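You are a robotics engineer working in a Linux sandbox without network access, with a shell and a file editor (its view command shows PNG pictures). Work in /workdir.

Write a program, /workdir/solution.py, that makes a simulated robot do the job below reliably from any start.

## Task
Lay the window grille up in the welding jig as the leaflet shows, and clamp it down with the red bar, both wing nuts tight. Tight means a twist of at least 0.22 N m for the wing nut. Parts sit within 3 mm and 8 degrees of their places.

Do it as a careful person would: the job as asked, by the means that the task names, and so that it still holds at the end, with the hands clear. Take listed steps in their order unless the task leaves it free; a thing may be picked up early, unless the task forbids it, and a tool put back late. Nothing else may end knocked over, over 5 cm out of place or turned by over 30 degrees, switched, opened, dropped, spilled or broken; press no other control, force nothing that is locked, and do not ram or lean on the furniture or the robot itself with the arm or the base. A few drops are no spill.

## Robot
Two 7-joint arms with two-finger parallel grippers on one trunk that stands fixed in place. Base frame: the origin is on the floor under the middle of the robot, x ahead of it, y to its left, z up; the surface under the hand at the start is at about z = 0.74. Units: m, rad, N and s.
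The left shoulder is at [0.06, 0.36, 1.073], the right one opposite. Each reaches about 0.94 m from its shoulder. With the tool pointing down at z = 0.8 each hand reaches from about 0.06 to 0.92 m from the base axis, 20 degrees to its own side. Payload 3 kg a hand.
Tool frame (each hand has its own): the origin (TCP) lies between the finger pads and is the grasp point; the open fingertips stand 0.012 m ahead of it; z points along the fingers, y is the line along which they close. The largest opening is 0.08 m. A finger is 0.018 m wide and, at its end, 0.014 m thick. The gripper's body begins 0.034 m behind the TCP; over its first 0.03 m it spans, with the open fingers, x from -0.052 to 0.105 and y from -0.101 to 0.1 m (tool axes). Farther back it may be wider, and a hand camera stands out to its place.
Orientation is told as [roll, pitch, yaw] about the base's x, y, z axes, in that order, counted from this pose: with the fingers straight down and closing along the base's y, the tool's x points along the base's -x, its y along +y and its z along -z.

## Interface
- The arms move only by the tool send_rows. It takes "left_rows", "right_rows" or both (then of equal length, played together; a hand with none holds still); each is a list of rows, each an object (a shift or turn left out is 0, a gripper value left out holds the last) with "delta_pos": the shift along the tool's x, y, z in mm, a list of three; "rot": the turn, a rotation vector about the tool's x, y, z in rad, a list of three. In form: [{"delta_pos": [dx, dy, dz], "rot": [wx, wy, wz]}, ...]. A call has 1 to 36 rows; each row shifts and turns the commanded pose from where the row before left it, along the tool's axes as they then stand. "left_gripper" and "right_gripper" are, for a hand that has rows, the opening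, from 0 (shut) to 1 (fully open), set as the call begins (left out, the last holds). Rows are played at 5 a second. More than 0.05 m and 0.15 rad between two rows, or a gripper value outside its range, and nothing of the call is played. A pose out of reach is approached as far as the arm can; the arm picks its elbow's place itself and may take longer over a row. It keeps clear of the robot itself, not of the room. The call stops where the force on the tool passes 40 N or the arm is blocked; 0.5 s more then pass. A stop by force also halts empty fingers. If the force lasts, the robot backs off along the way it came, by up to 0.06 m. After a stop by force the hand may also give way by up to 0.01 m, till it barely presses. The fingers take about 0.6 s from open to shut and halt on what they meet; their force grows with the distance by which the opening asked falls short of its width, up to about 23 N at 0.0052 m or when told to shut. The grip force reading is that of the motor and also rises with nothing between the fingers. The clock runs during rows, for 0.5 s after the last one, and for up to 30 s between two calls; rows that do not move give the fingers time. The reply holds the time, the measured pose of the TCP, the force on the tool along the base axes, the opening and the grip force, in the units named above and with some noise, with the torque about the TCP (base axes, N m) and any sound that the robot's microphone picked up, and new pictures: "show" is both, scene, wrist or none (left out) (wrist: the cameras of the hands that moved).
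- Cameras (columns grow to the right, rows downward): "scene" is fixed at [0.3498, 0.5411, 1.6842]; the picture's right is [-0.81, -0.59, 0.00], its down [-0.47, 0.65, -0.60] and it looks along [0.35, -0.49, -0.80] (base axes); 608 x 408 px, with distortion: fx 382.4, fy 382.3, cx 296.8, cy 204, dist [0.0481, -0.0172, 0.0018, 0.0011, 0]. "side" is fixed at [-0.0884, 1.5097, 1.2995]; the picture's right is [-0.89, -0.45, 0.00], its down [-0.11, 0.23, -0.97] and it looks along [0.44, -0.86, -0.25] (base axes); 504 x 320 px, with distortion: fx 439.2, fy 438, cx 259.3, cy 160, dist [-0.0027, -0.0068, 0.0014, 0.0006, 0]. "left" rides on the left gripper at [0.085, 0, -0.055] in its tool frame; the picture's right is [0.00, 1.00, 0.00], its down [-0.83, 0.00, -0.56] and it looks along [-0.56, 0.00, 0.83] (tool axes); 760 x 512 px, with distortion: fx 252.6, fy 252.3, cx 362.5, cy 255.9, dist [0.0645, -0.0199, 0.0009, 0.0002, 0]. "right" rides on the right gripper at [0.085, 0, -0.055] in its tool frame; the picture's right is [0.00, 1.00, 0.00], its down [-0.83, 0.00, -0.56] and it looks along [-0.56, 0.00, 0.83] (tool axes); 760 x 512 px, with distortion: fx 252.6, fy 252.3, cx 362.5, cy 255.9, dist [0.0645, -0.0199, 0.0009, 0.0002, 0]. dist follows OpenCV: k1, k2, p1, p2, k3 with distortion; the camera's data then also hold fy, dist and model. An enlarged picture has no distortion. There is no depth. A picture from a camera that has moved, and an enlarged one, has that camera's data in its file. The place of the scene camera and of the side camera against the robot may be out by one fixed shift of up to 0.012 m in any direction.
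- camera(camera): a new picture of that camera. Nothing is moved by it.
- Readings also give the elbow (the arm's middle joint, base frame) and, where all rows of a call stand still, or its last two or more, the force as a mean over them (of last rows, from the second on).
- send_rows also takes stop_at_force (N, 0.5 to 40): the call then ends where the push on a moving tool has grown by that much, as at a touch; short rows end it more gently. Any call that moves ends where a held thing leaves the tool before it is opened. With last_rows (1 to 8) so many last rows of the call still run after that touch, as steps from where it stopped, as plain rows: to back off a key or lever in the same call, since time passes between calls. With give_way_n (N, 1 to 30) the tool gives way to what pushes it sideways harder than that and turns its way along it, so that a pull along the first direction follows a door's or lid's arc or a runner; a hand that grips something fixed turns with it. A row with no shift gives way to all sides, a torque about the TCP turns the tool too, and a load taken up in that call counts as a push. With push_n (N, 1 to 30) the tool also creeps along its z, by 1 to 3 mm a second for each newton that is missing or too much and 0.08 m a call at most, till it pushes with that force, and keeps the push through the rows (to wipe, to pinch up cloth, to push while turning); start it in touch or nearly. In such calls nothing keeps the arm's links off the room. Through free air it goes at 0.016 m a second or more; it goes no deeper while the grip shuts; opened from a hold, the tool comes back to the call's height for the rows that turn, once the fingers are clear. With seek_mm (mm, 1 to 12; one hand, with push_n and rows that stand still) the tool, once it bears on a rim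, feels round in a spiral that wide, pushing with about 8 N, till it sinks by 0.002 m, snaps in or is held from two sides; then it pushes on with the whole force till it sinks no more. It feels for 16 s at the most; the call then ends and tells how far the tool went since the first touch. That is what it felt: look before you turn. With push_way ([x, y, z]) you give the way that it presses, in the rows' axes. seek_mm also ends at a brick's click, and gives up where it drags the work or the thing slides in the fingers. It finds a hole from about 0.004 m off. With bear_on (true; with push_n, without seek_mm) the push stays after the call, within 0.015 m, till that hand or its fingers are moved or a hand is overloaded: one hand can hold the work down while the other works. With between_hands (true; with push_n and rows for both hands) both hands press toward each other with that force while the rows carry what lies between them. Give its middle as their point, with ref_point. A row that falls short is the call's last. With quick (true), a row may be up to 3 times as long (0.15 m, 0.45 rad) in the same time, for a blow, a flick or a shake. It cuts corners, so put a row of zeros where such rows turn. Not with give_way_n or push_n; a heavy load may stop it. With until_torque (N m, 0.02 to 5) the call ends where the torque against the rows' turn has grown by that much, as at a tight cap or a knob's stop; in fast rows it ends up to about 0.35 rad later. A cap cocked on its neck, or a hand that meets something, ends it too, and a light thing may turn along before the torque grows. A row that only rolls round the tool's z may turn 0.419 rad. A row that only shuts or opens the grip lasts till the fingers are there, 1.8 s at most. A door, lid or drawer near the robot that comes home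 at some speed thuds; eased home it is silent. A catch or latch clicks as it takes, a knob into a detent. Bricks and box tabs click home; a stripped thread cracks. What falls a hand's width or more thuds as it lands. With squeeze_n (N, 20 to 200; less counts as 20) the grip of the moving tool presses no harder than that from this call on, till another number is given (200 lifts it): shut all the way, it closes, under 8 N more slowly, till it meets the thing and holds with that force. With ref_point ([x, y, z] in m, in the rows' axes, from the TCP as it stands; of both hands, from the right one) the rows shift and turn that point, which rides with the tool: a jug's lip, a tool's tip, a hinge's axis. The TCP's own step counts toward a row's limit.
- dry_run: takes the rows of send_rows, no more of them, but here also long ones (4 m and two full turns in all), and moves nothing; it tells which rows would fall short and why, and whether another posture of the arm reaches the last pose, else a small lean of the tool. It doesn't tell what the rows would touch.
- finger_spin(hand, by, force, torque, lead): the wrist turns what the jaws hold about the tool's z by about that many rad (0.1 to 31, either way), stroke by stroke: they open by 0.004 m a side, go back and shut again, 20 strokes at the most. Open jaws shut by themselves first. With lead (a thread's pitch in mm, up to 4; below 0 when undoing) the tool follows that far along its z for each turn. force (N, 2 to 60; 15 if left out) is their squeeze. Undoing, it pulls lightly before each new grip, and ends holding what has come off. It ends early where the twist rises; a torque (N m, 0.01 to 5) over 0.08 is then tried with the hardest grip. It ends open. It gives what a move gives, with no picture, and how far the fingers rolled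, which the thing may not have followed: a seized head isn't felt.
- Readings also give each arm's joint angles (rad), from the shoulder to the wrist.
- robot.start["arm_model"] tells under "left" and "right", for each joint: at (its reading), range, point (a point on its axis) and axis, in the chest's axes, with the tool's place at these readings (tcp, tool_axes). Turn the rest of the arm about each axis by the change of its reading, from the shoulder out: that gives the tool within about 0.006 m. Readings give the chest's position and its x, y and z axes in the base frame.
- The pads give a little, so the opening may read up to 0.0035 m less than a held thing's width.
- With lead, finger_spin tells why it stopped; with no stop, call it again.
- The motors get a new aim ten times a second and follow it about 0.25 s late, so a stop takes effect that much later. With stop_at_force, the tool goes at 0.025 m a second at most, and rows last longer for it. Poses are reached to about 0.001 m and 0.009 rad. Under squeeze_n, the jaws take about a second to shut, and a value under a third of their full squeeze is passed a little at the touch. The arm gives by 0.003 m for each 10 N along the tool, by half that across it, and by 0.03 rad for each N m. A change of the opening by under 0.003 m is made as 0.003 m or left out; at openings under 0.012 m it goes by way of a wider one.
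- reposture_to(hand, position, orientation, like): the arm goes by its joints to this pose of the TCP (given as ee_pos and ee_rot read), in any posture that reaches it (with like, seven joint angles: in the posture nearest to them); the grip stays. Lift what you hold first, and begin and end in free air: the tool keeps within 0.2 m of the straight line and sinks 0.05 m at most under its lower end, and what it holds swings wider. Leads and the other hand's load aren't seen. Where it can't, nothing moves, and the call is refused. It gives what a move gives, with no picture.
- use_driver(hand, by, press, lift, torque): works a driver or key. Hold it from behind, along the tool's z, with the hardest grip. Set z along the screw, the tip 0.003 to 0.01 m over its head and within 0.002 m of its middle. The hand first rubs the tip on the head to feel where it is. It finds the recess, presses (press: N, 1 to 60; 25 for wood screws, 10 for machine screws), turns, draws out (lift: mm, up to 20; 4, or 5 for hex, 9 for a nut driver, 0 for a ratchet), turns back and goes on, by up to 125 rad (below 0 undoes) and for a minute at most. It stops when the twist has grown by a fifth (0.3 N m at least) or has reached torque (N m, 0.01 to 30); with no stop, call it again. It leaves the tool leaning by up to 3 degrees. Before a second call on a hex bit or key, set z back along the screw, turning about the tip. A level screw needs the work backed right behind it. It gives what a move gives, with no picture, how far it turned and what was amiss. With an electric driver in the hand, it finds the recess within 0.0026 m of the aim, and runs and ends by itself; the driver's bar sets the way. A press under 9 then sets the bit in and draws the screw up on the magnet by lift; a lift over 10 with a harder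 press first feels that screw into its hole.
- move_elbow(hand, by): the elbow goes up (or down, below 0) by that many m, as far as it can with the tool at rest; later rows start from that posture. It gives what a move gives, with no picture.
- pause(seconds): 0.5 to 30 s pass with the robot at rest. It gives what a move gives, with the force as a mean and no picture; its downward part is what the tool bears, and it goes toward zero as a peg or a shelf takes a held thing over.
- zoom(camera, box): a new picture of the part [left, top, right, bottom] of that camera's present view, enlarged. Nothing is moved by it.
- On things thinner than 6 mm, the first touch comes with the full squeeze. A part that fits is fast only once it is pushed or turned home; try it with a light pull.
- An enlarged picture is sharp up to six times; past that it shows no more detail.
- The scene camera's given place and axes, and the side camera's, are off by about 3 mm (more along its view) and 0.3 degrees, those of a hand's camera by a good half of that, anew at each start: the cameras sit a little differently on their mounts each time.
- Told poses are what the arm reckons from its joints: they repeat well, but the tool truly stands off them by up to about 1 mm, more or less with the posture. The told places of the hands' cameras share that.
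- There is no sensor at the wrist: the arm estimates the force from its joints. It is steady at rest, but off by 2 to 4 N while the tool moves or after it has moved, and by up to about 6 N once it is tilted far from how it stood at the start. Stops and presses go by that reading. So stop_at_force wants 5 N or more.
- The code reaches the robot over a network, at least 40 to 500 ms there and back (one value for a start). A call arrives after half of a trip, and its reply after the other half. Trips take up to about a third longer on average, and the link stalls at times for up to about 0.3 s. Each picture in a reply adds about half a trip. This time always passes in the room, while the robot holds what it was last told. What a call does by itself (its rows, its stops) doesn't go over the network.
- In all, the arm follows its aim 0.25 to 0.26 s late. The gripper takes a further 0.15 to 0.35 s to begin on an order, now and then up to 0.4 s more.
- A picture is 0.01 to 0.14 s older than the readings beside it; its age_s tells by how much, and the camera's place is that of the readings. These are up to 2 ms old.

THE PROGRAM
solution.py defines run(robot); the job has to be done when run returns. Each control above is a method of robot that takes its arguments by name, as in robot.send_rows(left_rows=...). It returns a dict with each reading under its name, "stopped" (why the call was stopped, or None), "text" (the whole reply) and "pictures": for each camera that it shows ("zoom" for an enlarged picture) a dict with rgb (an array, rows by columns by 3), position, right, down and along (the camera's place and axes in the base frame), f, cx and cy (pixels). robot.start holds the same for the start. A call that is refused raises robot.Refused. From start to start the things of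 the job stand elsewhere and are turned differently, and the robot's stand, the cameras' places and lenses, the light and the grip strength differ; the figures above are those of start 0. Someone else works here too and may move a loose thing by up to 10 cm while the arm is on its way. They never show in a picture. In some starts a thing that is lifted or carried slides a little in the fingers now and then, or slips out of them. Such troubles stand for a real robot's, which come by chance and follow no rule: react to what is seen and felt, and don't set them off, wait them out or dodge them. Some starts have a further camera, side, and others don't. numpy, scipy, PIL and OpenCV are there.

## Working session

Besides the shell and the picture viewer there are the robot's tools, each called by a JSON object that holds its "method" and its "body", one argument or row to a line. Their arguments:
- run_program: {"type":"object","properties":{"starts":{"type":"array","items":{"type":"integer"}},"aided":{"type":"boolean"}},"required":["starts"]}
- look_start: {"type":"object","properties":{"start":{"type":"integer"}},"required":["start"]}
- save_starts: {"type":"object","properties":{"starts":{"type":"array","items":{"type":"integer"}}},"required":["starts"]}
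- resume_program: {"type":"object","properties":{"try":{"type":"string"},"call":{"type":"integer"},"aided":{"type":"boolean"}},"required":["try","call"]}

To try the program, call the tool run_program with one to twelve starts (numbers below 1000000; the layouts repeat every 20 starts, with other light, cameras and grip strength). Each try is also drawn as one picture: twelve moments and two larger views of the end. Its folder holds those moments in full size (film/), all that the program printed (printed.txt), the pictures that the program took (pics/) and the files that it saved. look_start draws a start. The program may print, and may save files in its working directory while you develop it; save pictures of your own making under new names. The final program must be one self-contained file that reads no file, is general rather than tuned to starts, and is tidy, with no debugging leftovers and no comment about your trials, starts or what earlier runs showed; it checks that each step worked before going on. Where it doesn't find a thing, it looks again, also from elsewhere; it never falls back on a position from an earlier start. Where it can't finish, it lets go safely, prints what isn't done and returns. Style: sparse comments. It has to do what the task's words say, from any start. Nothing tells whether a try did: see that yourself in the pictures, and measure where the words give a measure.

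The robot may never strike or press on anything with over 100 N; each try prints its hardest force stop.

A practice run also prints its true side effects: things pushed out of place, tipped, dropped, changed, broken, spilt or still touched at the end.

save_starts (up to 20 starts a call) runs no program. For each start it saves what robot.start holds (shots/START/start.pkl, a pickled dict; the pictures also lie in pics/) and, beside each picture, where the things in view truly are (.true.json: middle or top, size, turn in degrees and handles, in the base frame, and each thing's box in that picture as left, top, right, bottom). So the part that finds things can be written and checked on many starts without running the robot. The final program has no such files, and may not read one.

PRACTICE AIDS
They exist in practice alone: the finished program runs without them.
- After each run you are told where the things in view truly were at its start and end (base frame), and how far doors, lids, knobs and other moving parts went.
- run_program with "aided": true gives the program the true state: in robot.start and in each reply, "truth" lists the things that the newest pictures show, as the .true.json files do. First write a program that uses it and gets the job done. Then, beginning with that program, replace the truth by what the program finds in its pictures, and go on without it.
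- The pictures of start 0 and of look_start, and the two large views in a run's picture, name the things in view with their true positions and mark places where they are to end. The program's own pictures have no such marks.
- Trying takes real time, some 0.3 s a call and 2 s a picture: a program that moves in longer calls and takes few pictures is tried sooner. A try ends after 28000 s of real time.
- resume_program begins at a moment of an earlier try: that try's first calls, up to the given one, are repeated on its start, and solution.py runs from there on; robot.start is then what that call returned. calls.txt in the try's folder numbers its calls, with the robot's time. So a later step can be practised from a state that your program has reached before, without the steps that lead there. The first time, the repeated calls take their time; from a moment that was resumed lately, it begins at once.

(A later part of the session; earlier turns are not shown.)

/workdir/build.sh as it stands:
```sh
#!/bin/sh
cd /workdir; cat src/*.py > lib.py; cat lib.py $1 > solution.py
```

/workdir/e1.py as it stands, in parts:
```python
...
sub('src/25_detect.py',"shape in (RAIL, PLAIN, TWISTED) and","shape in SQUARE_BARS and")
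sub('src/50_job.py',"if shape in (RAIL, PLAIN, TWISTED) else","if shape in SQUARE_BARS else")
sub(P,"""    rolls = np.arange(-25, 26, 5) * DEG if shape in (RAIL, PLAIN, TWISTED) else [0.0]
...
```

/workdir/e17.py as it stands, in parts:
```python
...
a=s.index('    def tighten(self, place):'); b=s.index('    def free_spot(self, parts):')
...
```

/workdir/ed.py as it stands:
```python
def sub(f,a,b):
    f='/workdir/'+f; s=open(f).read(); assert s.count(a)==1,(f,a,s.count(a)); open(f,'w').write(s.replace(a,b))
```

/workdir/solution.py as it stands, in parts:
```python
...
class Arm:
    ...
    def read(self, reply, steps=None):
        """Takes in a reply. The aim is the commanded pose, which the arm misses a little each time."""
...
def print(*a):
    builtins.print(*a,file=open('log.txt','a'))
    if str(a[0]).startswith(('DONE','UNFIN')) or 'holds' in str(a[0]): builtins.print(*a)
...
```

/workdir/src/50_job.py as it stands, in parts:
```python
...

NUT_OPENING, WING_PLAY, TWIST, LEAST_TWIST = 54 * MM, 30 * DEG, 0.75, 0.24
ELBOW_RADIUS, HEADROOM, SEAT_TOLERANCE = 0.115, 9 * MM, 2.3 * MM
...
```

```bash
cd /workdir; grep "==\|pick\|inspect\|review\|trying\|look_for" runs/045_start149/log.txt | cut -c1-130 | head -70
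```

```text
#290 == 9 scroll cpu1 mem323
  #292 look_for 0.90[718.7  41.2 761.3]t10 
  #292 pick r c1.0 at[718.7  41.2 761.3] t10 g0/0/16 o19 tcp10 p-0 roll0 sl35 to [715.9  44.3]
  #317 inspect inf 0.70 [ 1.2 -0.1  7.5][  2.5 -10.    0.2] 
the scroll does not sit in its place; trying again
  #317 pick r c0.9 at[717.   44.3 768.1] t10 g0/0/16 o19 tcp6 p0 roll0 sl34 to [715.9  44.3]
  #341 inspect inf 0.69 [-0.1  0.3  7.5][ -2.3 -10.1  -0.2] 
the scroll does not sit in its place; trying again
  #341 pick l c0.7 at[715.8  44.6 768.1] t10 g0/90/52 o64 tcp13 p10 roll0 sl166 to [540.5  -4.3]
  #364 look_for 0.93[783.6  44.3 760.4]t0 
  #364 review 8
#364 == 8 scroll cpu29 mem518
  #364 pick l c2.4 at[783.6  44.3 760.4] t0 g0/0/16 o19 tcp8 p-5 roll0 sl269 to [540.8 155.7]
  #376 pick l c1.5 at[540.3  -5.7 744.4] t0 g0/90/52 o64 tcp13 p-10 roll0 sl27 to [800.3  44.2]
  #394 inspect 0.5 0.95 [-0.2 -0.4 -0. ][-0.  -0.  -0.2] 
#394 == 9 scroll cpu36 mem518
  #394 pick r c0.8 at[540.9 155.8 744.4] t0 g0/0/16 o19 tcp8 p0 roll0 sl34 to [715.9  44.3]
  #411 inspect 0.6 0.95 [ 0.4  0.5 -0. ][ 0.  -0.   0.2] 
#411 == 10 ring cpu39 mem518
  #411 pick r c1.7 at[ 806.7 -443.7  754. ] t0 g0/120/56 o68 tcp14 p-15 roll0 sl19 to [814.2 -24.9]
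  #430 inspect 0.9 0.94 [-0.9  0.2 -0. ][-0. -0. -2.] 
  #435 inspect 0.2 0.89 [ 0.   0.2 -0. ][ 0.  -0.   2.1] 
#435 == 11 ring cpu42 mem518
  #435 pick r c1.3 at[ 774.1 -320.7  754. ] t0 g0/120/56 o68 tcp12 p-0 roll0 sl77 to [701.6 -24.6]
  #454 inspect 0.7 0.81 [ 0.2  0.7 -0. ][-0.   0.  -2.6] 
#454 == 12 diamond cpu45 mem518
  #454 pick r c1.3 at[ 551.9 -150.2  744.4] t0 g0/45/39 o51 tcp12 p0 roll0 sl27 to [757.9 -24.7]
  #472 inspect 0.3 0.94 [-0.3  0.  -0. ][ 0. -0. -0.] 
#472 == 13 spear tip cpu47 mem518
  #472 pick r c2.3 at[ 570.2 -237.4  744.3] t0 g0/121/21 o33 tcp13 p35 roll0 sl18 to [874.9 -59.5]
  #489 inspect 0.3 0.95 [0.3 0.1 0. ][ 0.  -0.  -0.2] 
#489 == 14 spear tip cpu50 mem518
  #489 pick r c5.3 at[ 606.7 -376.   748.6] t34 g0/0/40 o52 tcp12 p25 roll0 sl112 to [540.5  -4.3]
  #501 pick l c3.3 at[540.5  -4.1 744.5] t0 g0/59/21 o33 tcp10 p40 roll0 sl6 to [875.    9.5]
  #523 inspect 0.7 0.95 [ 0.  -0.2 -0. ][-0.   0.  -1.8] 
  #526 review 15
#526 == 15 clamp bar cpu56 mem518
  #526 pick l c2.5 at[776.9 377.6 752.5] t0 g-42/90/22 o34 tcp10 p0 roll0 sl25 to [757.9 -24.7]
  #545 inspect 0.6 0.89 [ 0.3 -0.5 -0. ][ 0. -0. -0.] 
#545 == 16 wing nut cpu59 mem518
  #545 pick r c0.0 at[ 665.8 -329.9  753.9] t0 g0/0/40 o52 tcp13 p-0 roll0 sl77 to [ 757.7 -154.8]
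#570 == 17 wing nut cpu61 mem518
  #570 pick r c0.0 at[ 570.4 -459.8  743.8] t0 g0/0/40 o52 tcp13 p0 roll0 sl198 to [540.5  -4.3]
  #582 pick l c0.0 at[541.   -4.3 743.9] t0 g0/0/40 o52 tcp13 p-0 roll0 sl61 to [758.2 105.4]
#607 == tighten
```

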